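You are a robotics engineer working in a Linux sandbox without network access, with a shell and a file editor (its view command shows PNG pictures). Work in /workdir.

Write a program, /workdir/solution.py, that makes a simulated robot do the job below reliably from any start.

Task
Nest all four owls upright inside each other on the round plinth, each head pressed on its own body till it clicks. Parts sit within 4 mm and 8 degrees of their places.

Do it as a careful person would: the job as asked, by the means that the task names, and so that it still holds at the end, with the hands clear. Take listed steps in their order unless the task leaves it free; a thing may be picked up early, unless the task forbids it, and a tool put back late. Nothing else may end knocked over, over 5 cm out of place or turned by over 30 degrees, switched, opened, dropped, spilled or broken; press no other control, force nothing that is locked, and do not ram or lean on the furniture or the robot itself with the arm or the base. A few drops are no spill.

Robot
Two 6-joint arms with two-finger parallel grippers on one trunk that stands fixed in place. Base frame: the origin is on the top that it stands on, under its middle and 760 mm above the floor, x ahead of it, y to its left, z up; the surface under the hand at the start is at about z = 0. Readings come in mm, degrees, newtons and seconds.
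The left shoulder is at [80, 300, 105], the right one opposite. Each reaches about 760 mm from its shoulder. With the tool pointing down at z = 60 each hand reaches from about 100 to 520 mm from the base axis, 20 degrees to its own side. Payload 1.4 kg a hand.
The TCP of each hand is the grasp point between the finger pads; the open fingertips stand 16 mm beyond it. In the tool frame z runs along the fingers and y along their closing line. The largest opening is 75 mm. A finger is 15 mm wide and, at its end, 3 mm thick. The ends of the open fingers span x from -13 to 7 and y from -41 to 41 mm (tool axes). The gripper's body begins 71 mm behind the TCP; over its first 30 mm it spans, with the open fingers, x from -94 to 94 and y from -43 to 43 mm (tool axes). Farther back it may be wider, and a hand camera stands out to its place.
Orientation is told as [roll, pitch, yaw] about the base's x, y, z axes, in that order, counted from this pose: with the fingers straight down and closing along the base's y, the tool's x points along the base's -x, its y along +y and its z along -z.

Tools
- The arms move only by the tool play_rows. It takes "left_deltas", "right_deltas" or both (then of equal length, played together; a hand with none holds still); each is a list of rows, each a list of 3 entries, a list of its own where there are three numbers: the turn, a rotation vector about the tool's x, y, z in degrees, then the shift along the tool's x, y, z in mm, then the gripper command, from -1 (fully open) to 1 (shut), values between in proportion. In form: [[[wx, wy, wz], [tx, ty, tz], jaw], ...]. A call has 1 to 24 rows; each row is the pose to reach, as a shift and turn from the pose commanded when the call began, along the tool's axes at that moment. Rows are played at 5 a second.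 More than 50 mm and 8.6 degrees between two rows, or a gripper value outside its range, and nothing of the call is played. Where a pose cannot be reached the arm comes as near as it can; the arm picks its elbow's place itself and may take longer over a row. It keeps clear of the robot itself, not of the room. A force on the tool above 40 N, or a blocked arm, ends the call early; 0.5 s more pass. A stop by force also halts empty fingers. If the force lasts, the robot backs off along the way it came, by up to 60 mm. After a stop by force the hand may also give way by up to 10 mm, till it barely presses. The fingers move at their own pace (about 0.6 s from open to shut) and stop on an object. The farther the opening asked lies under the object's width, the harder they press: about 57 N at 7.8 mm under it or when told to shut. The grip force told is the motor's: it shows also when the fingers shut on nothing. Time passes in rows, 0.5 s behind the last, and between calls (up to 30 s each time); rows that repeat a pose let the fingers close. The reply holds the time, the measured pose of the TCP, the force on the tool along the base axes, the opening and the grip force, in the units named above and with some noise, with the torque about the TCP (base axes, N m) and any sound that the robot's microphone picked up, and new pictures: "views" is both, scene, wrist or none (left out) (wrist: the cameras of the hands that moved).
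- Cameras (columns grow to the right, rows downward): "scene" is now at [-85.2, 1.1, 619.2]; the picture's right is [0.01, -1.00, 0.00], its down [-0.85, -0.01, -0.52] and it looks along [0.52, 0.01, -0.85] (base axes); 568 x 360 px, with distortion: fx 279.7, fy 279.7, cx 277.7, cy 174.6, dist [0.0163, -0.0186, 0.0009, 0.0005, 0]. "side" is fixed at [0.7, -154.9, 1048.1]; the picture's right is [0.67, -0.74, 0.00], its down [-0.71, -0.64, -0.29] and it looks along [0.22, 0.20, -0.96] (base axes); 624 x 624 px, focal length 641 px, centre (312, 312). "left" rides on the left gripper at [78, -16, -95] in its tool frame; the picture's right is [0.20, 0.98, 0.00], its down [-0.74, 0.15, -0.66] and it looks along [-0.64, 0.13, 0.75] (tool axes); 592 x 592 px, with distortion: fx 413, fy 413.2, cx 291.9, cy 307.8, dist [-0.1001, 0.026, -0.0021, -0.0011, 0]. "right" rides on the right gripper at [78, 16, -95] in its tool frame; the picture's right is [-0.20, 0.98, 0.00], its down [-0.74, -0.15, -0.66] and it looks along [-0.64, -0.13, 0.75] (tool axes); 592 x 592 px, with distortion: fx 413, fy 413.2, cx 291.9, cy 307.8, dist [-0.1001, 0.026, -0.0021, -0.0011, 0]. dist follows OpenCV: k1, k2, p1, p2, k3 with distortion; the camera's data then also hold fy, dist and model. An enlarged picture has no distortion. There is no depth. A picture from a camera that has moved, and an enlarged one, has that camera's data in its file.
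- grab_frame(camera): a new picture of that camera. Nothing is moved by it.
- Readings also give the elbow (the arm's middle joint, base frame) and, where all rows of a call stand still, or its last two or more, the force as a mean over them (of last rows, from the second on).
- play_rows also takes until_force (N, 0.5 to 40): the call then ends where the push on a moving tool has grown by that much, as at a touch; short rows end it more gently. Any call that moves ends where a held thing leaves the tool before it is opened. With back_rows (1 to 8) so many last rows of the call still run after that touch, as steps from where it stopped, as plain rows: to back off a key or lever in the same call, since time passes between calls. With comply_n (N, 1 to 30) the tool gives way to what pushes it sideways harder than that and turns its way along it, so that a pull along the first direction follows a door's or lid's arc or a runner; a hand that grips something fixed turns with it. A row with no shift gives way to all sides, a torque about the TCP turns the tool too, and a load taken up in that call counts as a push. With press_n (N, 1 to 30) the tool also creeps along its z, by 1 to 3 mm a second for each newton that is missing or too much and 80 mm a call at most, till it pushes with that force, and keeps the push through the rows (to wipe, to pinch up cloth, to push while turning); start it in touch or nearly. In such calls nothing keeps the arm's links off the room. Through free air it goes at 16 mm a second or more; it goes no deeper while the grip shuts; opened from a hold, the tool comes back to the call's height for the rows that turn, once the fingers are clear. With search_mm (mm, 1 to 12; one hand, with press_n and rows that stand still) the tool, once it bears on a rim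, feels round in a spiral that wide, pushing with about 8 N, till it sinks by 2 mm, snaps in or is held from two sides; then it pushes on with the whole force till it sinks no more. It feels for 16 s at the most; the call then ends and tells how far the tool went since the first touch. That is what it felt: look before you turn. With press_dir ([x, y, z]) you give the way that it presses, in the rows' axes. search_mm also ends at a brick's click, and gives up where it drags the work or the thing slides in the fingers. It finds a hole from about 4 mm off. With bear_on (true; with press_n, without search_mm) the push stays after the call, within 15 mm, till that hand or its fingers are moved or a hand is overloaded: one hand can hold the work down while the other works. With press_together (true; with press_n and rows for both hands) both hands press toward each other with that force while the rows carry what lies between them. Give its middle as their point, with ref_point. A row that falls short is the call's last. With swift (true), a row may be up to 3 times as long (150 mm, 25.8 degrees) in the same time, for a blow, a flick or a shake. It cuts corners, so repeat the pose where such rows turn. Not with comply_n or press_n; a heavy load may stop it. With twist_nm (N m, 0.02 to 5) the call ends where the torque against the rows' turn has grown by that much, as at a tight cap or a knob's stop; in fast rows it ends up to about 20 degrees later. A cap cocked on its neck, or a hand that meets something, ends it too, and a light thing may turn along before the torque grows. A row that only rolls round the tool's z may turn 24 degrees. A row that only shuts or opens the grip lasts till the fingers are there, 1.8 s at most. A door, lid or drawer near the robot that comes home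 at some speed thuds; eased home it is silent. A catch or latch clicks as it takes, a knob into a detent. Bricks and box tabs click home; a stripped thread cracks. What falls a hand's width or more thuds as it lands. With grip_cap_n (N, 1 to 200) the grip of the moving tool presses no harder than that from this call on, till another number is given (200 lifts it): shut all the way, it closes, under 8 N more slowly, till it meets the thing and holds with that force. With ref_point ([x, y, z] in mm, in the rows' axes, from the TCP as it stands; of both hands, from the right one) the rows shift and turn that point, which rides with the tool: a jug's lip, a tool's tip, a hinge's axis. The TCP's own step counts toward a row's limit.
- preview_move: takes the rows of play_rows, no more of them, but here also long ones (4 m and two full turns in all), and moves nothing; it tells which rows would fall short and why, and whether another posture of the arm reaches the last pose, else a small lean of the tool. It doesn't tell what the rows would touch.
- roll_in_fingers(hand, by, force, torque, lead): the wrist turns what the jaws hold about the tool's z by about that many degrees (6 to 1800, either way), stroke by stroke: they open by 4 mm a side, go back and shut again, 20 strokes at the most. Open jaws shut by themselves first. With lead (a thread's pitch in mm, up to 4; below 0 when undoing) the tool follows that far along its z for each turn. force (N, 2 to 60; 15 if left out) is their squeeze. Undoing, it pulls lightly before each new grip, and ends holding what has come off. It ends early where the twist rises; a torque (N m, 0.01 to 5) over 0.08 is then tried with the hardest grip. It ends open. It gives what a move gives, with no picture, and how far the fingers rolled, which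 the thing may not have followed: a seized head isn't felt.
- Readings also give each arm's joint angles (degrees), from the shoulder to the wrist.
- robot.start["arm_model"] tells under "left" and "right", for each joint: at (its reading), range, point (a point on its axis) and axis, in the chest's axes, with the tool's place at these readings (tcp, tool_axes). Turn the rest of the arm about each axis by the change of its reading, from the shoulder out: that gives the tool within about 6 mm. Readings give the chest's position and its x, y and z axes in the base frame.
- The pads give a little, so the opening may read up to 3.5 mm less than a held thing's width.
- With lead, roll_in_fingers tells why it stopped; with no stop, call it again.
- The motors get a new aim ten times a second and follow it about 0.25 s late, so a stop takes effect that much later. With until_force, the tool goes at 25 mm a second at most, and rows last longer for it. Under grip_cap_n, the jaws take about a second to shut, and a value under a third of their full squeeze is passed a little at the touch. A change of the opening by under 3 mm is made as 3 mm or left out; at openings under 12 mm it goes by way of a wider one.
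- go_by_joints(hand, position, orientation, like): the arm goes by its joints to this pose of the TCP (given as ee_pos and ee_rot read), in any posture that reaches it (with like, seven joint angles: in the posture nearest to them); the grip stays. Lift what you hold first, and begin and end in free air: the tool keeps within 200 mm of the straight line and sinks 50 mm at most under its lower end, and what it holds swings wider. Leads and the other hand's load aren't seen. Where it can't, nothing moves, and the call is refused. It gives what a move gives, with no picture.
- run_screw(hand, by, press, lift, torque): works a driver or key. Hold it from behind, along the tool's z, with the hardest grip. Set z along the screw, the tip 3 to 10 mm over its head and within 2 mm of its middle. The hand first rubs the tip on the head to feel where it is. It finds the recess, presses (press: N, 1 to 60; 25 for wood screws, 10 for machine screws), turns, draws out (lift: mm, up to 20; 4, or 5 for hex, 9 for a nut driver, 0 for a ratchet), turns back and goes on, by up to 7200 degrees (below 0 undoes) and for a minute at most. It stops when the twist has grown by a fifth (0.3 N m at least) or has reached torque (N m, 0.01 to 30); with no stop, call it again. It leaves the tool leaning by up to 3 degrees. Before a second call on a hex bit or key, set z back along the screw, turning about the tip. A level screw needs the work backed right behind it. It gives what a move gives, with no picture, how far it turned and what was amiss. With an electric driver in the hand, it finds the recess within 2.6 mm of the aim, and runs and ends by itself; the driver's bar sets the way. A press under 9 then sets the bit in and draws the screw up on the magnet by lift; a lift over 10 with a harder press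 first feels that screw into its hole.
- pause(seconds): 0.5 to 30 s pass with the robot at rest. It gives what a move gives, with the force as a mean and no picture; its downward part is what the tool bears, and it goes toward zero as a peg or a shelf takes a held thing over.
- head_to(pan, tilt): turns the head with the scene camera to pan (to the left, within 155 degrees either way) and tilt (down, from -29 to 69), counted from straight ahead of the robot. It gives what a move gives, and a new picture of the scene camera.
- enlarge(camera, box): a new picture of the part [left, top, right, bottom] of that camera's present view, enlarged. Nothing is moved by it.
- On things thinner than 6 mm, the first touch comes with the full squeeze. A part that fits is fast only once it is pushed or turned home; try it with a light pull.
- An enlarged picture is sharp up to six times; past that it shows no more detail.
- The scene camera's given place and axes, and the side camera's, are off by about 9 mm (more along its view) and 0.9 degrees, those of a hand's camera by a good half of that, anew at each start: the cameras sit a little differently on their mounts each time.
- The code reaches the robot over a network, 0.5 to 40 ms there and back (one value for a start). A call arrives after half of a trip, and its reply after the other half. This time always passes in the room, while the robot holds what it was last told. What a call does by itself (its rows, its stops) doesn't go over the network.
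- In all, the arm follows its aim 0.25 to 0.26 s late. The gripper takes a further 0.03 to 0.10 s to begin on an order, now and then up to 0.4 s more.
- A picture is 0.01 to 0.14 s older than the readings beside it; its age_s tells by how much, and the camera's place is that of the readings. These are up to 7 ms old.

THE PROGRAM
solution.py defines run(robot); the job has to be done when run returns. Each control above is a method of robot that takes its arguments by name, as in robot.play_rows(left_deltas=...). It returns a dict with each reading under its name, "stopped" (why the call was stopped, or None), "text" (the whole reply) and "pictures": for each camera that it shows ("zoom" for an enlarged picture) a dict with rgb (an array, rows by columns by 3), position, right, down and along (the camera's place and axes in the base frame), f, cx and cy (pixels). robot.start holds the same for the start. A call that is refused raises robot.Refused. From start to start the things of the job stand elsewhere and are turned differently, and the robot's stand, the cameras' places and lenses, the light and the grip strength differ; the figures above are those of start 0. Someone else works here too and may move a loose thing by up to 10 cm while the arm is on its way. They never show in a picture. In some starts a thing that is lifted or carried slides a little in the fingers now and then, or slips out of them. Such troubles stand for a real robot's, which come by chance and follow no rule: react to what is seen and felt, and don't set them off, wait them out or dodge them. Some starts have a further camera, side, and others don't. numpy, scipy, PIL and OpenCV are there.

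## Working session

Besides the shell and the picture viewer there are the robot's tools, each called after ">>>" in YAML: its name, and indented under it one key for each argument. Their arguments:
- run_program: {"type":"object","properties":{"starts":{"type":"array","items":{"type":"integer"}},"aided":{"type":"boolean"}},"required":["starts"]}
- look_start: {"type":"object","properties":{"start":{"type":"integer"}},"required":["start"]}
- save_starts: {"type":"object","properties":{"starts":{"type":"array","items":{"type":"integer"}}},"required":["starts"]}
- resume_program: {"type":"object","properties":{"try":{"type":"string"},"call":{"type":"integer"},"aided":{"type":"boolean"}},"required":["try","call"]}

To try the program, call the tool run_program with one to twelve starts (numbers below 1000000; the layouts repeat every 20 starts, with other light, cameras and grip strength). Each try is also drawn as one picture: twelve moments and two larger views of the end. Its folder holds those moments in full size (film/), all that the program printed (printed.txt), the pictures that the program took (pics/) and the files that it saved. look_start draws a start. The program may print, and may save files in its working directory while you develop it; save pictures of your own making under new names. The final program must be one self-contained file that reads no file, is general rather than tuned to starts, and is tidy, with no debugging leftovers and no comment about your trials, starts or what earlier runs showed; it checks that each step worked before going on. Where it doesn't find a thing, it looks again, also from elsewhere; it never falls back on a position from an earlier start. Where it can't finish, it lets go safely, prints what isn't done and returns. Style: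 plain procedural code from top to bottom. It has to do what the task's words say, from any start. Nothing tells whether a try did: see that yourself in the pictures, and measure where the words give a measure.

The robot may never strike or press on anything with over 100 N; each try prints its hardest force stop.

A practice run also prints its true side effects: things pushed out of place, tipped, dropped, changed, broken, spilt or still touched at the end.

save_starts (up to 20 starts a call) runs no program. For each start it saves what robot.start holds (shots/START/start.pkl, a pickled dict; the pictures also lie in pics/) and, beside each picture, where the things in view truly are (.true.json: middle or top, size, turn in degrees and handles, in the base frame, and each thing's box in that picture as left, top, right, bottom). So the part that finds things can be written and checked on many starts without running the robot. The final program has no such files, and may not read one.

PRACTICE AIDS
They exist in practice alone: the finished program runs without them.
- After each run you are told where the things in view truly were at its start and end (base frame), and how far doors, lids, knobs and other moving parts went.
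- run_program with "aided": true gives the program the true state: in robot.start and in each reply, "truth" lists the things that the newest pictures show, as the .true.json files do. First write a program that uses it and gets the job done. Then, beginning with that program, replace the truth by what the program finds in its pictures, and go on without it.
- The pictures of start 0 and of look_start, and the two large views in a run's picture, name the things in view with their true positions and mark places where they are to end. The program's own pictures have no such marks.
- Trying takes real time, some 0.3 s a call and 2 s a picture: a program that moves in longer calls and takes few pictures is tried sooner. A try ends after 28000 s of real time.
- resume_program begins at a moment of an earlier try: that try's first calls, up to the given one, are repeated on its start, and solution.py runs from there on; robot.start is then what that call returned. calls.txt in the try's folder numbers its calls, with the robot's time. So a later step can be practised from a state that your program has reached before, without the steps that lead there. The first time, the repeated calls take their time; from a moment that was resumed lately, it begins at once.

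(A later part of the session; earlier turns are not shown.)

```bash
cd /workdir/dev; cat p2_arm.py p3_look.py
```

```text
# ---------------------------------------------------------------- the arms

SIDE = {'left': 1.0, 'right': -1.0}
POINTING_DOWN = np.diag([-1.0, 1.0, -1.0])
ARM_BASE = np.array([60.0, -300.0, 105.0])
UPPER_ARM, FOREARM, FOREARM_BEND = 264.0, 252.2, np.radians(13.76)
LOWEST = np.array([-120, -88, 2, -88, 2, -118])
HIGHEST = np.array([150, 118, 175, 88, 178, 118])
STICKS = np.array([0.2, 0.55, 0.45, 0.28, 0.22, 0.28])      # degrees of lead at which a joint begins to move
STIFFNESS = np.array([80, 80, 80, 10, 10, 10]) * 1000.0     # N mm per radian


def mirror_of(hand):
    """The left arm is the mirror image of the right one."""
    return np.array([1.0, -SIDE[hand], 1.0])


def heading_of(radians):
    return np.stack([np.cos(radians), np.sin(radians), 0 * radians], -1)


def joint_angles(hand, position, axes):
    """The six joint angles for a pose of the tool, or for many; NaN where the arm is too short."""
    x, z = axes[..., 0] * mirror_of(hand), axes[..., 2] * mirror_of(hand)
    wrist = position * mirror_of(hand) - 44.0 * x - 166.3 * z - ARM_BASE
    q1 = np.arctan2(wrist[..., 1], wrist[..., 0])
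    out, normal = heading_of(q1), heading_of(q1 + np.pi / 2)
    link = unit(square_to(z, normal))
    far, high = dot(wrist - 74.0 * link, out) - 20.0, dot(wrist - 74.0 * link, UP)
    cosine = (far ** 2 + high ** 2 - UPPER_ARM ** 2 - FOREARM ** 2) / (2 * UPPER_ARM * FOREARM)
    bend = np.arccos(np.where(np.abs(cosine) <= 1, cosine, np.nan))
    q2 = np.arctan2(far, high) - np.arctan2(FOREARM * np.sin(bend), UPPER_ARM + FOREARM * np.cos(bend))
    q3 = bend + FOREARM_BEND
    q4 = np.pi - np.arctan2(dot(link, out), -link[..., 2]) - q2 - q3
    q5 = np.pi / 2 - np.arcsin(np.clip(dot(z, normal), -1, 1))
    back = np.cross(normal, link)
    return np.degrees(np.stack([q1, q2, q3, q4, q5, np.arctan2(dot(x, np.cross(z, back)), dot(x, back))], -1))


def tool_pose(hand, angles):
    q1, q2, q3, q4, q5, q6 = np.radians(angles)
    link = turn([0, 0, q1]) @ turn([0, q2 + q3 + q4 - np.pi, 0])
    axes = link @ turn([np.pi / 2 - q5, 0, 0]) @ turn([0, 0, -q6]) @ POINTING_DOWN
    fore = q2 + q3 - FOREARM_BEND
    wrist = turn([0, 0, q1]) @ [20 + UPPER_ARM * np.sin(q2) + FOREARM * np.sin(fore), 0,
                                UPPER_ARM * np.cos(q2) + FOREARM * np.cos(fore)]
    position = ARM_BASE + wrist - 74.0 * link[:, 2] + axes @ [44.0, 0, 166.3]
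    return position * mirror_of(hand), axes * np.outer(mirror_of(hand), mirror_of(hand))


def leeway(angles):
    """Degrees left to the nearest joint limit."""
    return np.nan_to_num(np.minimum(angles - LOWEST, HIGHEST - angles).min(-1), nan=-999)


def reach_for(hand, position, axes):
    angles = joint_angles(hand, position, axes)
    if leeway(angles) < 0:
        raise Trouble('a pose is out of reach')
    return angles


def jacobian(hand, angles, point):
    """How a point that rides with the tool moves, in mm for a degree of each joint."""
    def place(at):
        position, axes = tool_pose(hand, at)
        return position + axes @ point
    return np.array([place(angles + step) - place(angles - step) for step in np.eye(6) * 0.5]).T


def pose(cell, hand):
    axes = Rotation.from_euler('xyz', cell.read[hand + '_ee_rot'], degrees=True).as_matrix() @ POINTING_DOWN
    return np.array(cell.read[hand + '_ee_pos'], float), axes


def joints(cell, hand):
    """The joint angles as read, refined by the tool's pose, which is told more finely."""
    told = np.delete(np.array(cell.read[hand + '_joint angles'], float), 2)
    fine = joint_angles(hand, *pose(cell, hand))
    return fine if np.abs(fine - told).max() < 1 else told


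def opening(cell, hand):
    return cell.read[hand + '_opening']


def blocked(cell, hand):
    return length(cell.read[hand + '_wrist_force']) > 11


def rows_for(cell, hand, path):
    position, axes = tool_pose(hand, cell.aim[hand])
    jaw = float(np.clip(1 - cell.width[hand] / 37.5, -1, 1))
    return [[np.degrees(turn_of(axes.T @ turned)).tolist(), (axes.T @ (place - position)).tolist(), jaw]
            for place, turned in (tool_pose(hand, angles) for angles in path)]


def play(cell, hand, path, **options):
    """Play joint angles as rows. cell.aim keeps the angles last commanded."""
    for first in range(0, len(path), 24):
        piece = path[first:first + 24]
        cell.read = cell.robot.play_rows(**{hand + '_deltas': rows_for(cell, hand, piece)}, **options)
        cell.aim[hand] = piece[-1]
        cell.clicked |= any(sound in str(cell.read.get('heard')) for sound in ('snap', 'click'))
        if cell.read['stopped'] or 'out of reach' in cell.read['text']:
            cell.aim, cell.parked = {each: joints(cell, each) for each in SIDE}, set()      # a stop resets both arms
            raise Trouble('the %s arm stopped: %s' % (hand, cell.read['stopped'] or 'out of reach'))


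def can_pass(cell, hand, path):
    """Whether the arm can pass through these angles without meeting the robot."""
    some = path[::-1][::len(path) // 24 + 1][::-1]
    reply = cell.robot.preview_move(**{hand + '_deltas': rows_for(cell, hand, some)})
    trace('preview', reply['text'][:110]) if 'every row is in reach' not in reply['text'].lower() else None  #D
    return 'every row is in reach' in reply['text'].lower()


def row_count(start, end, pace):
    turned = np.degrees(np.linalg.norm(turn_of(start[1].T @ end[1])))
    return int(max(1, np.ceil(np.linalg.norm(end[0] - start[0]) / pace), np.ceil(turned / 8)))


def joint_path(hand, first, last, pace=40):
    count = row_count(tool_pose(hand, first), tool_pose(hand, last), pace)
    while True:
        path = [first + (last - first) * k / count for k in range(count + 1)]
        poses = [tool_pose(hand, angles) for angles in path]
        if all(row_count(a, b, pace) == 1 for a, b in zip(poses, poses[1:])):
            return path[1:]
        count += 1


def go_joints(cell, hand, angles, pace=40):
    play(cell, hand, joint_path(hand, cell.aim[hand], angles, pace))


def go_straight(cell, hand, position, axes, pace=9):
    start = tool_pose(hand, cell.aim[hand])
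    count, spin = row_count(start, (position, axes), pace), turn_of(start[1].T @ axes)
    play(cell, hand, [reach_for(hand, start[0] + (position - start[0]) * k / count, start[1] @ turn(spin * k / count))
                      for k in range(1, count + 1)])


def set_fingers(cell, hand, width, **options):
    cell.width[hand] = width
    play(cell, hand, [cell.aim[hand]], **options)


def ease(cell, hand):
    """Stop pushing: aim at where the arm is."""
    now = joints(cell, hand)
    go_joints(cell, hand, now + np.clip(cell.aim[hand] - now, -STICKS, STICKS) / 2)


def settle(cell, hand, position, axes, within):
    """Go to a pose, then lead each joint by what its friction holds back."""
    go_straight(cell, hand, position, axes)
    goal = cell.aim[hand]
    for _ in range(3):
        miss = goal - joints(cell, hand)
        if length(position - pose(cell, hand)[0]) < within:
            break
        if np.abs(miss).max() > 4 or blocked(cell, hand):
            raise Trouble('something is in the way of the %s hand' % hand)
        go_joints(cell, hand, np.clip(cell.aim[hand] + miss, goal - 1.5, goal + 1.5))


def steer(cell, hand, point, target, within, tries=10):
    """Bring a point of the tool onto a target with the shoulder and two wrist joints; the others stay stuck."""
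    used = [1, 3, 4]
    lead, before = np.array([0.55, 0.33, 0.28]), None
    for _ in range(tries):
        position, axes = pose(cell, hand)
        miss, now = target - position - axes @ point, joints(cell, hand)
        levers = jacobian(hand, now, point)[:, used]
        if np.linalg.norm(miss[:2]) < within and abs(miss[2]) < 1.8:
            break
        if abs(miss[2]) < 1.8:
            wanted = np.append(0, np.linalg.solve(levers[:2, 1:], miss[:2]))
        else:
            wanted = np.linalg.solve(levers, miss)
        way = np.sign(wanted) * (np.abs(wanted) * np.linalg.norm(levers, axis=0) > 0.7 * within)
        if not way.any() or np.abs(wanted).max() > 15:
            break
        if before is not None:
            stuck = (way != 0) & (way == before[0]) & (np.abs(wanted) > 0.6 * np.abs(before[1]))
            lead = np.where(stuck, np.minimum(lead + 0.12, 1.2), np.where(way * before[0] < 0, 0.8 * lead, lead))
        aim = now + 0.4 * np.clip(cell.aim[hand] - now, -0.7, 0.7)
        aim[used] = np.where(way != 0, now[used] + wanted + way * lead, aim[used])
        go_joints(cell, hand, aim, pace=8)
        before = way, wanted
        if blocked(cell, hand):
            trace('BLOCKED', cell.read[hand + '_wrist_force'])  #D
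            ease(cell, hand)
            break
    position, axes = pose(cell, hand)
    return target - position - axes @ point


def lower_by_shoulder(cell, hand, point, depth):
    """Lower a point of the tool by one joint alone, so that the friction of the others cannot throw it aside."""
    now = joints(cell, hand)
    now[1] += depth / -jacobian(hand, now, point)[2, 1] + np.sign(depth) * STICKS[1]
    go_joints(cell, hand, now, pace=6)


# ---------------------------------------------------------------- looking

BARE, FLAT, NEAR_CLUTTER, CLUTTER = range(4)
RESTING_TILTS = {'body': [(0, 100), (168, 180)], 'baby': [(0, 8), (82, 100)], 'head': [(0, 18), (78, 180)],
                 'owl': [(0, 30)]}


def begin(robot):
    """The state of the job, with each hand's camera measured against its fingers."""
    cell = SimpleNamespace(robot=robot, read=robot.start, aim={}, width={}, cameras={}, head_error=np.zeros(3),
                           plinth=None, nest_lost=True, obstacles=[], in_nest=[], play={}, parked=set(),
                           ground=None, holding=None, clicked=False, tried=[], askew=False, reseats=0,
                           faults=(Trouble, robot.Refused, ValueError, cv2.error))
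    for hand in SIDE:
        cell.aim[hand], cell.width[hand] = joints(cell, hand), 75
        cell.cameras[hand] = mounted_camera(cell, hand, robot.start['pictures'][hand])
    return cell


def mounted_camera(cell, hand, picture):
    position, axes = pose(cell, hand)
    camera = make_view(picture, table_colour(picture))
    shift, camera.match = camera_shift(camera, position, axes, opening(cell, hand))
    camera.position, camera.axes = axes.T @ (camera.position - position) + shift, camera.axes @ axes
    trace('camera', hand, shift, camera.match)  #D
    return camera


def look(cell, name, points=None, margin=0):
    """A camera's whole view, or an enlarged one of what lies within margin mm of the points."""
    camera = SimpleNamespace(**vars(cell.cameras[name]))
    if name in SIDE:
        position, axes = pose(cell, name)
        camera.position, camera.axes = position + axes @ camera.position, camera.axes @ axes.T
    if points is None:
        picture = cell.robot.grab_frame(camera=name)['pictures'][name]
    else:
        pixels = project(camera, np.array(points))
        wide = margin * np.array([[scale_at(camera, point)] for point in points])
        size = np.array(camera.free.shape[::-1])
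        low = np.clip((pixels - wide).min(0), 0, size - 50)
        high = np.clip((pixels + wide).max(0), low + 50, size)
        picture = cell.robot.enlarge(camera=name, box=[int(edge) for edge in (*low, *high)])['pictures']['zoom']
    view = make_view(picture, camera.table)
    view.position, view.axes = camera.position, camera.axes
    return view


def correct_head(cell, shift):
    """A hand's camera shows a thing off by shift from the head's: all that the head has shown is off so."""
    cell.head_error = cell.head_error + shift * [1, 1, 0]
    cell.cameras['scene'].position = cell.cameras['scene'].position + shift * [1, 1, 0]
    for thing in cell.obstacles + [cell.plinth]:
        thing.centre = thing.centre + shift


def at_level(view, sight, level):
    return view.position + sight * (level - view.position[2]) / min(sight[2], -0.05)


def patches(view, colour):
    """Points at about a part's height behind the patches of a colour that have about a part's size."""
    mask = cv2.morphologyEx(np.uint8(paint_share(view.image, colour) > 0.5), cv2.MORPH_CLOSE, np.ones((5, 5)))
    _, _, boxes, middles = cv2.connectedComponentsWithStats(mask & view.free)
    found = []
    for box, middle in sorted(zip(boxes[1:], middles[1:]), key=lambda patch: -patch[0][4]):
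        point = at_level(view, ray(view, middle), 25)
        scale = scale_at(view, point)
        if (box[4] > 70 * scale ** 2 and box[2:4].max() < 150 * scale and -20 < point[0] < 560 and abs(point[1]) < 600
                and all(np.linalg.norm(point - other) > 22 for other in found)):
            found.append(point)
    return found


def mouths(view, part):
    """Rough poses of the part where something like its mouth opens upward or toward the camera."""
    rims = np.stack(np.meshgrid(np.arange(0, 540, 3.0), np.arange(-570, 571, 3.0), [part.height]), -1)[:, :, 0]
    scores = np.max([mouth_scores(view, rims, ways, part.radius) for ways in (UP, unit(view.position - rims))], axis=0)
    found = []
    while scores.max() > 0.25 and len(found) < 4:
        rim = rims.reshape(-1, 3)[np.argmax(scores)]
        scores[length(rims - rim) < 25] = 0
        found.append(best_of(fit(view, with_mouth(part, rim, way)) for way in (UP, unit(view.position - rim))))
    return [thing for thing in found if thing.match > 0.5]


def on_paper(view, thing):
    """Whether the thing is only a picture on the leaflet."""
    steps = np.column_stack([np.cos(ROUND), np.sin(ROUND)]) * scale_at(view, thing.centre)
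    ring = project(view, thing.centre) + steps[None] * (thing.part.radius + np.array([14, 30]))[:, None, None]
    around = sample(view.image, ring)
    return np.mean((around[..., 2] < -0.08) & (around[..., 0] > -0.22), axis=1).max() > 0.6


def merit(thing):
    """How well a loose thing fits its picture, less how unlikely it is to rest at its tilt."""
    tilt = angle(thing.axis, UP)
    off = min(max(least - tilt, tilt - most, 0) for least, most in RESTING_TILTS[thing.part.kind])
    return thing.match - min(0.015 * off, 0.2) - 0.06 * (tilt > 120)


def likeliest(view, thing):
    """An outline tells neither one end from the other nor whether a thing leans to the camera or away: try all."""
    sight = unit(thing.centre - view.position)
    mirrored = thing.axis - 2 * dot(thing.axis, sight) * sight
    return max([thing] + [fit(view, posed(thing.part, thing.centre, axis), (5, 3, 3, 2, 2, 1.2, 1.2, 1))
                          for axis in (mirrored, -mirrored, -thing.axis)], key=merit)


def recognise(view, part, point, slack):
    """The part, whichever way it lies, near a point."""
    seen = locate(view, posed(part, point, UP), slack, 0 if part is PLINTH else 30)
    if part is PLINTH:
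        return seen
    if seen.match < 0.75 or angle(seen.axis, UP) > 9:
        seen = max(seen, locate(view, posed(part, point, UP), slack, 180), locate(view, posed(part, point, -UP), slack),
                   key=merit)
    return likeliest(view, seen)


def on_table(view, thing):
    """The thing moved along the line of sight till it lies on the table, which tells distance better than size."""
    level = thing.centre[2] - surface_of(thing)[:, 2].min() + (0 if thing.part is PLINTH else 4)
    return posed(thing.part, at_level(view, unit(thing.centre - view.position), level), thing.axis, thing.match)


def nest_solids(cell):
    return [nested(part, cell.plinth) for part in cell.in_nest]


def off_nest(cell, point):
    return not cell.in_nest or np.linalg.norm((point - cell.plinth.centre)[:2]) > 45


def identify(cell, view, part, point):
    """The part, if something of its shape and size lies on the table at this point."""
    seen = recognise(view, part, point, 25)
    placed = on_table(view, seen)
    far = np.linalg.norm(seen.centre - view.position) / np.linalg.norm(placed.centre - view.position)
    trace_seen(view, 'spot far %.2f paper %d' % (far, on_paper(view, placed)), seen, quiet=True)  #D
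    if seen.match < 0.45 or abs(far - 1) > 0.15 or on_paper(view, placed) or not off_nest(cell, placed.centre):
        return None
    return placed


def clear_of_nest(cell, view):
    return behind(view, *(surface_of(thing) for thing in nest_solids(cell)))


def pick_out(cell, part, name, places, least):
    """Which of the places holds the part, with at least this merit. A body must not look more like its owl's head."""
    rival = next((other for other in ORDER if other.colour == part.colour and other.kind == 'head' != part.kind), None)
    found = []
    for point in places:
        view = clear_of_nest(cell, look(cell, name, [point], 58))
        thing = identify(cell, view, part, point)
        if thing:
            lead = merit(thing) - (merit(recognise(view, rival, point, 25)) if rival else 0)
            trace('   lead', lead)  #D
            if lead > 0.15 and merit(thing) > 0.75:
                return thing
            found.append((lead, thing))
    needed = 0.1 if len(found) < 2 else -0.1
    return max([(needed, None)] + [pair for pair in found if merit(pair[1]) > least], key=lambda pair: pair[0])[1]


def find_plinth(cell, view, point):
    """The plinth, with whatever stands on it, if it is what lies at this point."""
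    if not cell.in_nest:
        return identify(cell, view, PLINTH, point)
    body = search(view, posed(LARGE_BODY, at_level(view, unit(point - view.position), 37), UP), 30)
    body.centre = at_level(view, unit(body.centre - view.position), 37)
    seen = fit(behind(view, surface_of(body)), nested(PLINTH, posed(LARGE_BODY, body.centre, UP)), freedom=2)
    return seen if min(body.match, seen.match) > 0.4 and not on_paper(view, seen) else None


def map_ground(cell, things):
    """What the head's picture shows at each pixel: bare table, something flat like a board, or clutter and its edge."""
    view = cell.cameras['scene']
    image = cv2.medianBlur(view.image, 5)
    wooden = np.abs(image[..., 1:]).max(-1) < 0.13
    ground = np.where(wooden, np.where(image[..., 0] < np.median(image[..., 0][wooden]) - 0.22, FLAT, BARE), CLUTTER)
    robot = [np.array([[x, y, 0.0] for x in (-40, 125) for y in (-700, 700)])]
    robot += [ARM_BASE * mirror_of(hand) + 20 * UP + 55 * HEADINGS for hand in SIDE]
    known = behind(view, *robot, *(surface_of(thing) for thing in things)).free == 0
    ground = np.uint8(np.where(known, np.minimum(ground, FLAT), ground))
    near = cv2.dilate(cv2.erode(ground, np.ones((9, 9))), np.ones((29, 29))) == CLUTTER
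    return np.maximum(cv2.dilate(ground, np.ones((5, 5))), NEAR_CLUTTER * near)


def ground_behind(cell, points):
    pixels = np.clip(project(cell.cameras['scene'], points), 0, np.array(cell.ground.shape[::-1]) - 1).astype(int)
    return cell.ground[pixels[..., 1], pixels[..., 0]]


def loose_things(cell, view):
    """Rough poses of all that looks like a part that is not yet nested, each with the point where it shows."""
    loose, found = [part for part in ORDER if part not in cell.in_nest], []
    for colour in dict.fromkeys(part.colour for part in loose):
        for point in (point for point in patches(view, colour) if off_nest(cell, point)):
            rough = best_of(locate(view, posed(part, point, UP), 22) for part in loose if part.colour == colour)
            found.append((on_table(view, rough), point))
    for part in (part for part in loose if part.rim is not None):
        things = (on_table(view, rough) for rough in mouths(view, part))
        found += [(thing, thing.centre) for thing in things if off_nest(cell, thing.centre)]
    return found


def survey(cell, part, name, least):
    """Look over the table with a camera. Notes the plinth and what is in the way, and returns the part."""
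    areas = [[[x, middle + y, 20.0] for x in (60, 500) for y in (-190, 190)] for middle in (-330, 0, 330)]
    tiles = [look(cell, name)] if name in SIDE else [look(cell, name, area, 20) for area in areas]
    if cell.nest_lost:
        plinths = [find_plinth(cell, tile, point) for tile in tiles for point in patches(tile, 'brown')[:4]]
        if any(plinths):
            centre = best_of(filter(None, plinths)).centre
            cell.plinth, cell.nest_lost = posed(PLINTH, [*centre[:2], PLINTH.height / 2], UP), False
    if cell.plinth is None:
        if name == 'scene':
            cell.ground = map_ground(cell, [])
        return None
    cell.plinth.centre[2] = PLINTH.height / 2
    found = [pair for tile in tiles for pair in loose_things(cell, clear_of_nest(cell, tile))]
    obstacles, places = [rough for rough, _ in found if rough.match > 0.3], []
    for rough, point in sorted(found, key=lambda pair: length(pair[1] - cell.plinth.centre)):
        if rough.part.colour == part.colour and all(length(point - other) > 15 for other in places):
            places.append(point)
    thing = pick_out(cell, part, name, places[:8], least)
    if thing:
        cell.obstacles = [other for other in obstacles + cell.obstacles * (name in SIDE)
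                          if length((other.centre - thing.centre)[:2]) > part.radius + 0.7 * other.part.radius]
        trace_things([thing, cell.plinth])  #D
    if name == 'scene':
        cell.ground = map_ground(cell, obstacles + nest_solids(cell) + [cell.plinth] + [thing] * bool(thing))
    return thing
```

```bash
cd /workdir/dev; cat p4_plan.py
```

```text
# ---------------------------------------------------------------- choosing grips

PINCH = np.array([1.0, 0.0, 12.0])          # where the fingers hold a part, in the tool's axes
FINGERTIP = np.array([5.0, 0.0, 16.0])      # where the shut fingers press
PALM = np.array([[x, y, -60] for x in np.linspace(-104, 15, 8) for y in np.linspace(-48, 48, 7)]
                + [[x, y, -63] for x in (-70, -44, -15, 15) for y in (-76, 76)]
                + [[x, y, z] for x, z in ((-100, -100), (30, -125), (66, -100), (89, -84), (106, -106), (88, -130))
                   for y in np.linspace(-40, 40, 5)])
LEANS = [sign * lean for lean in (4, 12, 18, 26, 34, 44, 52, 57, 64, 76, 90, 104, 116, 123, 130, 138, 150, 162, 174)
         for sign in (1, -1)]
HEADINGS = heading_of(ROUND[::4])
WIDE, TIGHT = 22, 10                        # by how much the fingers open beyond a part's width


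def outward(hand, point):
    return unit((point - ARM_BASE * mirror_of(hand)) * [1, 1, 0])


def held_as(part, lean, level):
    """The part in the tool's axes, pinched at a level; held upright, the tool leans forward by lean."""
    axis = -np.array([np.sin(np.radians(lean)), 0, np.cos(np.radians(lean))])
    return posed(part, PINCH - [0, 0, 3 * (60 < abs(lean) < 120)] - axis * (level - part.height / 2), axis)


def nests_from(part, lean):
    return 0 < lean <= part.steepest


def hold_for(part, lean):
    """A hold for nesting is high up on the part, any other in the middle of its straight wall."""
    middle = part.grip - 4 if part.kind == 'head' else part.height / 2 + (2 if part.kind == 'body' else 1)
    return held_as(part, lean, part.grip if nests_from(part, lean) else middle)


def pinch_of(held):
    return held.centre + held.axis * dot(PINCH - held.centre, held.axis)


def tool_for(thing, held, closing):
    """The poses of the tool that have the held part where the thing is, with the fingers closing along closing."""
    def frame(axis, hint):
        first, second = np.broadcast_arrays(axis, unit(square_to(hint, axis)))
        return np.stack([first, second, np.cross(first, second)], -1)
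    axes = frame(thing.axis, closing) @ frame(held.axis, np.array([0, 1.0, 0])).T
    position = thing.centre - axes @ held.centre
    return position, np.broadcast_to(axes, position.shape + (3,))


def at_foot(part, foot, axis):
    return posed(part, foot + axis * part.height / 2, axis)


def finger_points(width):
    return np.array([[x, side * (width / 2 + out), z] for side in (-1, 1)
                     for z, back, thick in ((16, -5, 3), (2, -17, 5), (-12, -29, 7), (-30, -42, 12), (-50, -45, 20))
                     for x in np.linspace(back, 7, 3) for out in (0, thick)])


def open_width(part, gap):
    return min(75, 2 * part.radius + gap)


def raised(hand, angles, height):
    """The angles with the shoulder alone turned back till the tool is higher by height."""
    angles = angles.copy()
    for _ in range(4):
        angles[1] += height / 4 / min(jacobian(hand, angles, PINCH)[2, 1], -2)
    return angles


def above(hand, tool, height):
    """Angles for the tool lifted along its fingers' faces, or as near to that as the arm can come."""
    way = unit(square_to(UP, tool[1][:, 1]))
    for straight in np.linspace(height, 0, 5):
        lifted = tool[0] + way * min(straight, 45) + UP * max(straight - 45, 0), tool[1]
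        angles = joint_angles(hand, *lifted)
        if leeway(angles) > 3 and own_room(hand, lifted) > 12 or straight == 0 and leeway(angles) > 0:
            return raised(hand, angles, height - straight)
    raise Trouble('a pose is out of reach')


def top_of(cell):
    """The height of what stands on the plinth."""
    return max(part.seat + part.height for part in [PLINTH] + cell.in_nest)


def hover(cell, hand, tool):
    """Angles from which the hand's camera sees all of a thing that the tool is to take.

    A tool that leans far forward has to stand back for that, or else more upright.
    """
    height, lean = max(85, top_of(cell) + 10), max(-tool[1][2, 0], 0)
    back = min(height * lean, 70) * unit(square_to(tool[1][:, 0], UP))
    upright = turn_of(swing(tool[1][:, 2], -UP)) * (lean > 0.5)
    options = [(tool[0] + far * back, turn(share * upright) @ tool[1]) for far, share in ((1, 0), (0.5, 0.3), (0, 0.6))]
    return above(hand, next((option for option in options if strain(hand, option) < 8), tool), height)


def own_room(hand, tool):
    """Roughly how far a hand and its camera stay from their own upper arm, the trunk and the parked other arm."""
    angles = np.radians(joint_angles(hand, *tool))[..., None, :]
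    out, shares = heading_of(angles[..., 0]), np.linspace(0, 1, 12)[:, None]
    rising = out * np.sin(angles[..., 1:2]) + UP * np.cos(angles[..., 1:2])
    upper_arm = ARM_BASE + 20 * out + shares * UPPER_ARM * rising
    rest = np.vstack([ARM_BASE - shares * 100 * UP, shares * 300 * UP, [70, 300, 20] + shares * 100 * UP,
                      [77, 310, 105] + shares * [-97, -56, 239]])
    rooms = []
    for middle, radius in (([75, 17, -118], 69), ([-30, 0, -70], 98)):
        point = ((tool[0] + tool[1] @ (middle * mirror_of(hand))) * mirror_of(hand))[..., None, :]
        rooms += [length(robot - point).min(-1) - radius for robot in (upper_arm, rest)]
    return np.nan_to_num(np.min(rooms, axis=0), nan=-999)


def distance_to(points, thing):
    """From the nearest of the points to the cylinder round a part, or to the plinth's slope."""
    part, along = thing.part, (points - thing.centre) @ thing.axis
    radius = np.interp(along + part.height / 2, *part.profile.T[::-1]) if part is PLINTH else part.radius
    aside = length(square_to(points - thing.centre, thing.axis)) - radius
    beyond = np.abs(along) - part.height / 2
    return (np.hypot(np.maximum(aside, 0), np.maximum(beyond, 0)) + np.minimum(np.maximum(aside, beyond), 0)).min(-1)


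def shortfall(room, least, ample, pace):
    """A cost that begins where room gets less than ample, and is infinite under the least."""
    return np.where(room < least, np.inf, (np.maximum(ample - room, 0) / pace) ** 2)


def strain(hand, tool):
    """How near postures are to the joints' limits and to the robot itself."""
    return shortfall(leeway(joint_angles(hand, *tool)), 3, 18, 5) + shortfall(own_room(hand, tool), -8, 28, 10)


def wrist_points(hand, position, axes):
    """Points under the wrist's motor, which stands out ahead of the arm."""
    angles = np.radians(joint_angles(hand, position, axes))[:, None]
    out, pitch = heading_of(angles[..., 0]) * mirror_of(hand), angles[..., 1:4].sum(-1, keepdims=True) - np.pi
    ahead, aside = np.array([[far, wide] for far in (0, 50, 100) for wide in (-35, 35)]).T[..., None]
    middle = (position + axes @ [-44, 0, -166] - 35 * UP)[:, None]
    return middle + ahead * (out * np.cos(pitch) - UP * np.sin(pitch)) + aside * np.cross(UP, out)


def effort(cell, hand, tools, width, obstacles, floor):
    """How awkward poses are: strained, twisted, or close to other things. Infinite for those that can't be had."""
    cost = strain(hand, tools)
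    can = cost < np.inf
    position, axes = tools[0][can], tools[1][can]
    angles = joint_angles(hand, position, axes)
    fingers, palm = (position[:, None] + shape @ axes.transpose(0, 2, 1) for shape in (finger_points(width), PALM))
    room = np.full(len(position), 99.0)
    for thing in obstacles:
        near = length(position - thing.centre) < 210
        room[near] = np.min([room[near], distance_to(fingers[near], thing), distance_to(palm[near], thing) - 4], axis=0)
    over_ground = (palm[..., 2] - 8 * (ground_behind(cell, palm * [1, 1, 0]) != BARE)).min(-1)
    points = np.concatenate([fingers, palm, wrist_points(hand, position, axes)], 1)
    kinds = np.minimum(ground_behind(cell, points), ground_behind(cell, points * [1, 1, 0]))
    in_clutter = np.select([kinds == CLUTTER, kinds == NEAR_CLUTTER], [1, 0.4])
    cost[can] += ((angles[:, 5] / 50) ** 2 + ((angles[:, 4] - 90) / 25) ** 2 + shortfall(room, -2, 14, 4)
                  + shortfall(over_ground, 2, 12, 4) + shortfall(fingers[..., 2].min(-1), floor, floor, 1)
                  + np.minimum(0.7 * dot(in_clutter, np.clip((130 - points[..., 2]) / 80, 0, 1)), 25))
    return cost


def taking_effort(cell, hand, thing, held, closing, floor, gap=WIDE):
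    obstacles = cell.obstacles + [cell.plinth] + nest_solids(cell)
    return effort(cell, hand, tool_for(thing, held, closing), open_width(held.part, gap), obstacles, floor)


def grip_effort(cell, hand, thing, held, closings, gap):
    """The effort to take the thing as it lies, the more so in a way that has failed before."""
    cost = taking_effort(cell, hand, thing, held, closings, min(surface_of(thing)[:, 2].min(), 8) + (gap == WIDE), gap)
    axes = tool_for(thing, held, closings)[1]
    for other, failed in cell.tried:
        cost += (other == hand) * (1 + 5 * (np.sum(axes * failed, (1, 2)) > 1 + 2 * np.cos(np.radians(18))))
    return cost - SIDE[hand] * thing.centre[1] / 300


def release_level(held):
    """How high the foot is when the part is let go: on its seat, or as deep as the fingers can follow it."""
    part = held.part
    if part in OUTERMOST:
        return part.seat + 0.5
    fingers = ((finger_points(2 * part.radius) - point_of(held, 0)) @ held.axis).min()
    return max(part.seat + (3 if part.kind == 'head' else 0), LARGE_BODY.seat + LARGE_BODY.height + 2.5 - fingers)


def nesting_pose(cell, held, closing):
    return tool_for(at_foot(held.part, point_of(cell.plinth, release_level(held)), UP), held, closing)


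def nesting_effort(cell, hand, held):
    """The effort to put the held part into the nest, for each of the headings that the fingers may close along."""
    position, axes = nesting_pose(cell, held, HEADINGS)
    backed = position + 25 * unit(square_to(axes[..., 0], UP)), axes
    return (effort(cell, hand, (position, axes), 2 * held.part.radius + 8, cell.obstacles, 1)
            + np.minimum(strain(hand, backed), 20) / 2)


def free_places(cell, thing):
    """A few bare spots of the table between the thing and the plinth, with the drawback of each."""
    spots = np.array([[x, y, 0.0] for x in range(140, 421, 20) for y in range(-400, 401, 20)])
    spots = spots[np.all([length((spots - ARM_BASE * mirror_of(hand))[:, :2]) > 180 for hand in SIDE], axis=0)]
    around = ground_behind(cell, spots[:, None, None] + np.array([8, 25, 45, 90, 140])[:, None, None] * HEADINGS)
    others = cell.obstacles + [cell.plinth]
    room = np.min([length((spots - other.centre)[:, :2]) - other.part.radius for other in others], axis=0)
    dark = np.mean(around[:, :3] != BARE, (1, 2))
    way = length(spots - thing.centre) + length(spots - cell.plinth.centre)
    drawbacks = (4 * dark + 40 * dark * (1 - dark) + 20 * np.mean(around == CLUTTER, (1, 2))
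                 + shortfall(room, 45, 85, 14) + way / 120)
    chosen = []
    for k in np.argsort(drawbacks):
        if len(chosen) < 8 and all(length(spots[k] - spots[other]) > 55 for other in chosen):
            chosen.append(k)
    return spots[chosen], drawbacks[chosen] - drawbacks.min()


def stopovers(cell, hand, part, lean, places):
    """A hold at each place, with the part upright (0), upside down (1) or lying (2), at each heading.

    Returns the efforts to take it up so and to put it down so, and the tool's poses for the latter.
    Where the hand can't lean far enough the part comes down tilted, and settles by itself.
    """
    held, found = hold_for(part, lean), []
    level = dot(pinch_of(held) - point_of(held, 0), held.axis)
    for axis, closing, height, pinch, square in (
            (UP, HEADINGS, part.height / 2, level, 0),
            (-UP, HEADINGS, part.height / 2, part.height - level, 180 * np.sign(lean)),
            (HEADINGS, np.sign(lean) * np.cross(UP, HEADINGS), part.radius, part.radius, 90 * np.sign(lean))):
        rest = posed(part, places[:, None] + height * UP, axis)
        possible = square + np.clip(lean - square, -28.5 - 0.45 * pinch, 43.5 + 0.36 * pinch)
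        tilted = abs(lean - possible)
        put = held_as(part, possible, level)
        taking = putting = np.full((len(places), len(HEADINGS)), np.inf)
        if tilted < (27 if square == 0 and part.kind != 'baby' else 14):
            taking = putting = taking_effort(cell, hand, rest, put, closing, -1)
            if tilted > 0:
                taking = taking_effort(cell, hand, rest, held, closing, 0)
        found.append((taking, putting + (tilted / 8) ** 2 + (16 if square else 8), *tool_for(rest, put, closing)))
    return [np.stack(column) for column in zip(*found)]


def holds_of(cell, thing, direct, gap):
    """Each hold, with the effort to take the thing so and the effort of each way to go on from there to the nest.

    The first ways lead straight into the nest, the others over one or more stopovers.
    """
    part, holds = thing.part, []
    for hand in SIDE:
        for lean in (lean for lean in LEANS if nests_from(part, lean) or not direct):
            held = hold_for(part, lean)
            end_on = 4 * (part.kind != 'body' and -70 < lean < -20)
            taking = grip_effort(cell, hand, thing, held, spokes_of(thing.axis)[::4], gap) + end_on
            onward = nesting_effort(cell, hand, held) + (((lean - 18) / 16) ** 2 if nests_from(part, lean) else np.inf)
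            holds.append(SimpleNamespace(hand=hand, lean=lean, held=held, end_on=end_on, taking=taking, onward=onward,
                                         gap=gap, ends=nesting_pose(cell, held, HEADINGS)))
    if direct:
        return holds
    places, drawbacks = free_places(cell, thing)
    taking, putting, positions, axes = (np.stack(column) for column in
                                        zip(*(stopovers(cell, hold.hand, part, hold.lean, places) for hold in holds)))
    to_nest = np.array([hold.onward.min() for hold in holds])
    for _ in range(3):
        from_rest = (taking + (to_nest + [hold.end_on for hold in holds])[:, None, None, None]).min(0)
        from_rest[:2] = from_rest[:2].min(-1, keepdims=True)
        ways = (putting + from_rest + drawbacks[:, None]).reshape(len(holds), -1)
        to_nest = np.minimum(to_nest, ways.min(1))
    for k, hold in enumerate(holds):
        hold.onward = np.append(hold.onward, ways[k])
        hold.ends = (np.vstack([hold.ends[0], positions[k].reshape(-1, 3)]),
                     np.vstack([hold.ends[1], axes[k].reshape(-1, 3, 3)]))
    return holds


def can_come_down(cell, hand, tool, margin):
    """Whether the arm can come down to a pose, and to within margin of it on all sides."""
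    beside = joint_angles(hand, tool[0] + margin * np.vstack([HEADINGS[::6], -0.5 * UP]), tool[1])
    return (leeway(beside).min() > 1
            and can_pass(cell, hand, [np.array([beside[0, 0], 0, 80, 75, 90, beside[0, 5]]), hover(cell, hand, tool),
                                      above(hand, tool, 40), *beside]))


def first_possible(cell, thing, holds, limit, margin):
    """The least awkward grip under a limit that the arm can truly take and put down."""
    known = set()
    for _ in range(60):
        hold = min(holds, key=lambda hold: hold.taking.min() + hold.onward.min())
        way, end = np.argmin(hold.taking), np.argmin(hold.onward)
        if not hold.taking[way] + hold.onward[end] < limit:
            break
        closing, putting = spokes_of(thing.axis)[4 * way], (hold.ends[0][end], hold.ends[1][end])
        tool = tool_for(thing, hold.held, closing)
        if (id(hold), way) not in known and not can_come_down(cell, hold.hand, tool, margin):
            hold.taking[way] = np.inf
            continue
        known.add((id(hold), way))
        if can_come_down(cell, hold.hand, putting, margin):
            trace('grip', hold.hand, 'cost %.1f + %.1f' % (hold.taking[way], hold.onward[end]), 'lean', hold.lean, 'q', joint_angles(hold.hand, *tool_for(thing, hold.held, closing)).round(), joint_angles(hold.hand, *putting).round(), 'stopover' * int(end >= len(HEADINGS)), moved(hold.held, *putting).centre, moved(hold.held, *putting).axis)  #D
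            return SimpleNamespace(hand=hold.hand, held=hold.held, closing=closing, effort=hold.taking[way],
                                   gap=hold.gap, margin=margin, stopover=putting if end >= len(HEADINGS) else None)
        hold.onward[end] = np.inf
    return None


def choose_grip(cell, thing):
    """A grip that goes straight into the nest if that is easy or the thing holds others, else the best of any kind."""
    filled = thing.part in cell.in_nest + [LARGE_OWL]
    for direct, limit, margin, gap in ((True, 12, 7, WIDE), (False, np.inf, 7, WIDE), (False, np.inf, 2, WIDE),
                                       (False, np.inf, 2, TIGHT)):
        grip = first_possible(cell, thing, holds_of(cell, thing, direct or filled, gap), limit, margin)
        if grip:
            return grip
    raise Trouble('no grip reaches the ' + thing.part.name)
```

```bash
cd /workdir/dev; sed -n 1,345p p5_job.py
```

```text
# ---------------------------------------------------------------- taking and putting down

GRIP_FORCE, PRESS_FORCE = 30, 32
PARKED = np.array([-30.0, -25, 80, 70, 90, 0])


def route(hand, first, last, pace):
    """A path by the joints, with no part of the hand sagging on the way below where it starts or ends."""
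    def lowest(at):
        position, axes = tool_pose(hand, at)
        return position[2] + np.array([(PALM @ axes[2]).min(), FINGERTIP @ axes[2]])

    least = np.minimum(np.minimum(lowest(first), lowest(last)), 140)
    direct = joint_path(hand, first, last, pace - 3)
    stages = [first] + [raised(hand, at, max(0, *(least - lowest(at)))) for at in direct]
    return [at for a, b in zip(stages, stages[1:]) for at in joint_path(hand, a, b, pace)]


def travel(cell, hand, angles, pace=40):
    """Go there directly or, where the hand would meet the robot, with the arm unfolded on the way."""
    first, last = (np.array([at[0], 0, 80, 75, 90, at[5]]) for at in (cell.aim[hand], angles))
    for stops in ([], [last], [first], [first, last]):
        stops = [cell.aim[hand], *stops, angles]
        path = [at for a, b in zip(stops, stops[1:]) for at in route(hand, a, b, pace)]
        if can_pass(cell, hand, path):
            play(cell, hand, path)
            if length(pose(cell, hand)[0] - tool_pose(hand, angles)[0]) > 16:
                raise Trouble('something is in the way of the %s hand' % hand)
            return
    raise Trouble('the %s hand has no way there' % hand)


def lift(cell, hand, height):
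    """Take the hand up to a height, by the first way that is free."""
    now, (position, axes) = cell.aim[hand], tool_pose(hand, cell.aim[hand])
    rise = height - position[2]
    goals = [joint_angles(hand, position + rise * (UP + share * outward(hand, position)), axes) for share in (0, 0.5)]
    for goal in goals + [raised(hand, now, rise), np.array([now[0], *PARKED[1:5], now[5]])]:
        if rise > 5 and leeway(goal) > 1 and goal[1] > -58 and can_pass(cell, hand, joint_path(hand, now, goal)):
            return go_joints(cell, hand, goal, pace=25)


def park(cell, hand):
    """Take the hand up and back to where it hides nothing. This also renews what the arm was last told."""
    if hand in cell.parked:
        return
    lift(cell, hand, 110)
    if cell.aim[hand][0] < 15:
        lift(cell, hand, 270)
    travel(cell, hand, PARKED)
    position, axes = tool_pose(hand, PARKED)
    orientation = Rotation.from_matrix(axes @ POINTING_DOWN).as_euler('xyz', degrees=True)
    cell.read = cell.robot.go_by_joints(hand=hand, position=position.tolist(), orientation=orientation.tolist(),
                                        like=np.insert(PARKED, 2, 0).tolist())
    cell.parked.add(hand)


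def use(cell, hand):
    for other in SIDE:
        if other != hand:
            park(cell, other)
    cell.parked.discard(hand)


def find_again(cell, hand, thing):
    """The thing as the hand's camera sees it, wherever in its view it has got to."""
    view = look(cell, hand, [thing.centre], 0.6 * thing.part.height + 45)
    seen = likeliest(view, search(view, thing, 35, 30))
    if in_sight(view, project(view, surface_of(seen))).mean() < 0.9:      # part of an outline tells no tilt
        kept = fit(view, posed(thing.part, seen.centre, thing.axis), (8, 5, 5, 3, 3, 2, 2, 1.2, 1), freedom=3)
        seen = kept if kept.match > seen.match - 0.25 else seen
    if merit(seen) < 0.7:
        seen = max(seen, recognise(view, thing.part, thing.centre, 35), key=merit)
    trace_seen(view, 'again', seen)  #D
    if seen.match < 0.6:
        view = clear_of_nest(cell, look(cell, hand))
        others = [recognise(view, thing.part, point, 30) for point in patches(view, thing.part.colour)]
        seen = max([seen] + others, key=merit)
        trace_seen(view, 'again wide', seen)  #D
    shift = length(seen.centre - thing.centre)
    as_expected = shift < 25 and angle(seen.axis, thing.axis) < 15      # then half of it may be hidden
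    if seen.match < (0.35 if as_expected else 0.5) or shift > 140:
        raise Trouble('the %s is not where it was' % thing.part.name)
    return seen


def follow(cell, hand, thing):
    """The thing once more, from close by. A dome that is seen end on doesn't tell its tilt."""
    view = look(cell, hand, [thing.centre], 0.6 * thing.part.height + 18)
    end_on = thing.part.kind != 'body' and angle(thing.axis, view.position - thing.centre) < 25
    found = [fit(view, start, freedom=3 if end_on else 5) for start in (thing, fit(view, thing, (8, 5, 5, 3, 2), 3))]
    if best_of(found).match < (0.45 if end_on else 0.7):
        found += [locate(view, thing, 15, spread) for spread in (0, 30)]
    seen = max(found, key=lambda other: other.match - min(angle(other.axis, thing.axis) / 150, 0.15))
    trace_seen(view, 'follow', seen)  #D
    if seen.match < 0.35:
        raise Trouble('the %s is not where it was' % thing.part.name)
    return seen


def holds(cell, hand, part):
    """Whether the fingers, told to shut, stand at the part's width."""
    return abs(opening(cell, hand) - 2 * part.radius + 1.5) < 5


def approach(cell, thing):
    """Bring the open hand over the thing. Returns the grip and the thing as that hand sees it."""
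    grip = choose_grip(cell, thing)
    for _ in range(6):
        hand = grip.hand
        use(cell, hand)
        cell.width[hand] = open_width(thing.part, grip.gap)
        tool = tool_for(thing, grip.held, grip.closing)
        cell.tried.append((hand, tool[1]))
        travel(cell, hand, hover(cell, hand, tool))
        seen = find_again(cell, hand, thing)
        cell.tried.pop()
        shift, tilt = seen.centre - thing.centre, angle(seen.axis, thing.axis)
        if length(shift) < 42:
            correct_head(cell, shift)
        thing = seen
        if (tilt > 20 or grip_effort(cell, hand, thing, grip.held, grip.closing[None], grip.gap)[0] > grip.effort + 8
                or not can_come_down(cell, hand, tool_for(thing, grip.held, grip.closing), grip.margin / 2)):
            grip = choose_grip(cell, thing)
        elif length(shift) < 25:
            return grip, thing
    raise Trouble('the %s keeps showing elsewhere' % thing.part.name)


def take(cell, thing):
    """Pick the thing up. Returns the grip, with the part as it truly sits in the fingers."""
    grip, thing = approach(cell, thing)
    hand, part, pinch = grip.hand, thing.part, pinch_of(grip.held)
    tool = tool_for(thing, grip.held, grip.closing)
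    cell.tried.append((hand, tool[1]))
    travel(cell, hand, above(hand, tool, 42), pace=20)
    for heights in [(30, 7)] if grip.gap == WIDE else [(30, 18), (7,)]:
        before, thing = thing, follow(cell, hand, thing)
        if length(thing.centre - before.centre) > 18:
            raise Trouble('the %s has moved' % part.name)
        tool = tool_for(thing, grip.held, grip.closing)
        for height in heights:
            settle(cell, hand, *tool_pose(hand, above(hand, tool, height)), within=3)
    thing = follow(cell, hand, thing)
    target = thing.centre + thing.axis * dot(pinch - grip.held.centre, grip.held.axis)
    if length(target - tool[0] - tool[1] @ pinch) > 12:
        raise Trouble('the %s has moved' % part.name)
    miss = steer(cell, hand, pinch, target, 0.8)
    trace('pinch miss', miss)  #D
    if length(miss) > 4:
        raise Trouble('the fingers do not get round the ' + part.name)
    held = relative(thing, *pose(cell, hand))
    cell.holding = SimpleNamespace(hand=hand, part=part, taken_at=joints(cell, hand))
    set_fingers(cell, hand, 0, grip_cap_n=GRIP_FORCE)
    if not holds(cell, hand, part):
        raise Trouble('the fingers did not close on the ' + part.name)
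    tool = pose(cell, hand)
    play(cell, hand, [angles for low, high in ((0, 20), (20, 45), (45, carrying_level(cell)))
                      for angles in joint_path(hand, above(hand, tool, low), above(hand, tool, high), 20)])
    grip.held = relative(follow(cell, hand, moved(held, *pose(cell, hand))), *pose(cell, hand))
    trace('held', grip.held.centre, grip.held.axis, 'open', opening(cell, hand))  #D
    if not holds(cell, hand, part) or abs(grip.held.centre[1]) > 9:
        raise Trouble('the %s did not come along' % part.name)
    return grip


def carrying_level(cell):
    """How high a part has to be to pass over the nest and the other parts."""
    return max(top_of(cell) + 28, 88)


def let_down(cell, hand, angles, flatten=False):
    """Put the held part on the table, which is thought to bear it at these angles, and let go.

    To flatten is to press it down in a loose grip first: a head that is let go at a slant rolls onto its crown.
    """
    tool = tool_pose(hand, angles)
    travel(cell, hand, above(hand, tool, carrying_level(cell)), pace=30)
    go_joints(cell, hand, above(hand, tool, 45), pace=18)
    for height in (30, 18, *range(13, -26, -5)):
        go_joints(cell, hand, above(hand, tool, height))
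        if pose(cell, hand)[0][2] - tool_pose(hand, cell.aim[hand])[0][2] > 8 or blocked(cell, hand):
            break
    trace('down at', pose(cell, hand)[0] - tool[0], cell.read[hand + '_wrist_force'])  #D
    if pose(cell, hand)[0][2] > tool[0][2] + 25:
        raise Trouble('something is in the way of the %s hand' % hand)
    if flatten:
        set_fingers(cell, hand, 0, grip_cap_n=3)
        play(cell, hand, [above(hand, tool, height - 6)] * 3)
    let_go(cell, hand, 9)
    tool = pose(cell, hand)
    for height in (20, 50):
        go_joints(cell, hand, above(hand, tool, height), pace=15)


def let_go(cell, hand, gap):
    ease(cell, hand)
    set_fingers(cell, hand, min(75, max(opening(cell, hand), 2 * cell.holding.part.radius) + gap))
    cell.holding = None


def stop_over(cell, grip):
    """Put the part down the way that makes its next grip possible."""
    position, axes = grip.stopover
    put = moved(grip.held, position, axes)
    let_down(cell, grip.hand, reach_for(grip.hand, position - surface_of(put)[:, 2].min() * UP, axes),
             put.part.kind == 'head' and 70 < angle(put.axis, UP) < 110)


# ---------------------------------------------------------------- nesting

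def bodies_round(cell, part, base):
    """The nested bodies that take a part in, each where it was last seen to stand in its play."""
    bodies = [nested(body, base) for body in cell.in_nest if body.kind == 'body' and body.radius > part.radius]
    return [posed(body.part, body.centre + cell.play.get(body.part.name, 0), body.axis) for body in bodies]


def find_base(cell, view, base, slack, newest=None):
    """The plinth, or the large body past the newest part that stands out of it."""
    newest = newest or (cell.in_nest or [PLINTH])[-1]

    def refit(guess):
        points = surface_of(nested(newest, guess))
        points = points[(points - point_of(guess, guess.part.height - 5)) @ guess.axis > 0]
        return fit(behind(view, points) if newest.kind in ('head', 'baby') else view, guess)

    if newest is LARGE_HEAD:
        owl = fit(view, nested(LARGE_OWL, base))
        if owl.match < 0.75:
            owl = best_of([owl, search(view, nested(LARGE_OWL, base), slack + 8)])
        if owl.match > 0.65 and angle(owl.axis, UP) < 14:
            return nested(base.part, owl)
    seen = refit(base)
    if seen.match < (0.75 if slack > 10 else 0.6):
        seen = best_of([seen, refit(search(view, base, slack + 8))])
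    if seen.match < (0.8 if slack > 10 else 0.6):
        tilted = [posed(seen.part, seen.centre, seen.axis + 0.1 * spoke) for spoke in spokes_of(seen.axis)[::16]]
        seen = best_of([seen] + [refit(guess) for guess in tilted])
    if seen.match < np.interp(slack, [9, 25, 70], [0.35, 0.5, 0.65]) or angle(seen.axis, UP) > 15:
        trace_seen(view, 'lost base', seen)  #D
        raise NestLost('the %s is not where it was' % base.part.name)
    return seen


def still_held(view, carried):
    """The carried part in a picture. The farther it would have slid in the fingers, the better its fit has to be."""
    def credit(seen):
        return seen.match - min(length(seen.centre - carried.centre) / 40 + angle(seen.axis, carried.axis) / 80, 0.3)

    found = [fit(view, carried, (1,), freedom=0), fit(view, carried, (1.5, 1.2, 1), freedom=3), fit(view, carried)]
    return max(found + ([locate(view, carried, 10, 30)] if best_of(found).match < 0.6 else []), key=credit)


def sight_nest(cell, hand, held, base, slack):
    """One picture of the carried part and the nest: the part in the tool's axes, and the nest."""
    carried = moved(held, *pose(cell, hand))
    view = look(cell, hand, [carried.centre, base.centre], slack + (52 if base.part is PLINTH else 42))
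    base = find_base(cell, behind(view, surface_of(carried)), base, slack)
    view.bodies = bodies_round(cell, held.part, base)
    seen = still_held(view, carried)
    if seen.match < 0.35 or not holds(cell, hand, held.part):
        trace_seen(view, 'lost part', seen)  #D
        raise Trouble('the %s is no longer in the fingers' % held.part.name)
    trace_nest(view, seen, base)  #D
    return relative(seen, *pose(cell, hand)), base


def way_to(cell, hand, point, base, level, offset):
    """From a point of the tool to the nest's axis at a level. The nest stands upright, which corrects the readings."""
    position, axes = pose(cell, hand)
    here = position + axes @ point
    return here, swing(base.axis, UP) @ (point_of(base, level - base.part.seat) + offset - here)


def host_offset(cell, part):
    """How far the body that takes the part stands off the large body's axis."""
    bodies = [body for body in cell.in_nest if body.kind == 'body']
    host = next((body for body in bodies if body.colour == part.colour), bodies[-1] if bodies else PLINTH)
    return cell.play.get(host.name, np.zeros(3))


def come_over_nest(cell, hand, held, closing):
    """Carry the part to where the nest shows past it. Returns the first sight of both."""
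    base = nested(PLINTH if held.part in OUTERMOST else LARGE_BODY, cell.plinth)
    position, axes = nesting_pose(cell, held, closing)
    safe, foot = carrying_level(cell), point_of(moved(held, *pose(cell, hand)), 0)
    go_joints(cell, hand, raised(hand, cell.aim[hand], max(0, safe - foot[2])))
    height = safe - release_level(held)
    for back in (40 if base.part is PLINTH else 25, 65, 0):
        over = position + back * unit(square_to(axes[:, 0], UP)), axes
        if leeway(joint_angles(hand, *over)) < 1 or not can_pass(cell, hand, [above(hand, over, height)]):
            continue
        travel(cell, hand, above(hand, over, height), pace=30)
        for slack in (30, 70):
            try:
                held, base = sight_nest(cell, hand, held, base, slack)
            except NestLost:
                continue
            correct_head(cell, nested(PLINTH, base).centre - cell.plinth.centre)
            return held, base
    raise NestLost('the plinth is not where it was')


def put_in(cell, grip):
    """Lower the held part into its place under the eye of the hand's camera, and let go."""
    hand, part = grip.hand, grip.held.part
    efforts = nesting_effort(cell, hand, grip.held)
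    closing = next((HEADINGS[k] for k in np.argsort(efforts)[:8] if efforts[k] < np.inf
                    and can_come_down(cell, hand, nesting_pose(cell, grip.held, HEADINGS[k]), grip.margin / 2)), None)
    if closing is None:
        raise Trouble('the %s sits badly in the fingers' % part.name)
    offset, top = host_offset(cell, part), top_of(cell)
    held, base = come_over_nest(cell, hand, grip.held, closing)
    for _ in range(3):
        for height in (26, 14, 14, 14):
            if angle(held.axis, grip.held.axis) > 25:
                raise Trouble('the %s has turned in the fingers' % part.name)
            here, way = way_to(cell, hand, point_of(held, 0), base, release_level(held), offset)
            goal = reach_for(hand, *tool_for(at_foot(part, here + way, base.axis), held, closing))
            go_joints(cell, hand, raised(hand, goal, top + height - release_level(held)), pace=15)
            before = held, base
            held, base = sight_nest(cell, hand, held, base, 9)
            if max(angle(before[0].axis, held.axis), angle(before[1].axis, base.axis)) < 2:
                break
        held, base, done = lower_in(cell, hand, held, base, offset)
        if done:
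            let_go(cell, hand, 5 if part.radius < 20 else 9)      # fingers opened wider could wedge in the large body
            go_joints(cell, hand, raised(hand, joints(cell, hand), 45), pace=12)
            return
        go_joints(cell, hand, raised(hand, joints(cell, hand), 35), pace=10)
        held, base = sight_nest(cell, hand, held, base, 9)
    raise Trouble('the %s does not go in' % part.name)


def lower_in(cell, hand, held, base, offset):
    """Go down in stages, centring the foot before each. Returns the last sight and whether the part is down."""
    part, last = held.part, release_level(held)
    rim = base.part.seat + base.part.height
    levels = [level for level in (top_of(cell) - 4, rim + 9) if level > rim + 8 and part.kind == 'head'] + [rim + 3]
    levels += [last + 8] * int(last + 8 < rim - 4)
    for level in levels + [last]:
        for _ in range(1 if level == last else 4):
            here, way = way_to(cell, hand, point_of(held, 0), base, level, offset)
            steer(cell, hand, point_of(held, 0), here + way, 0.5, 4 if level == last else 10)
            trace('steer to', level, 'by', way)  #D
```

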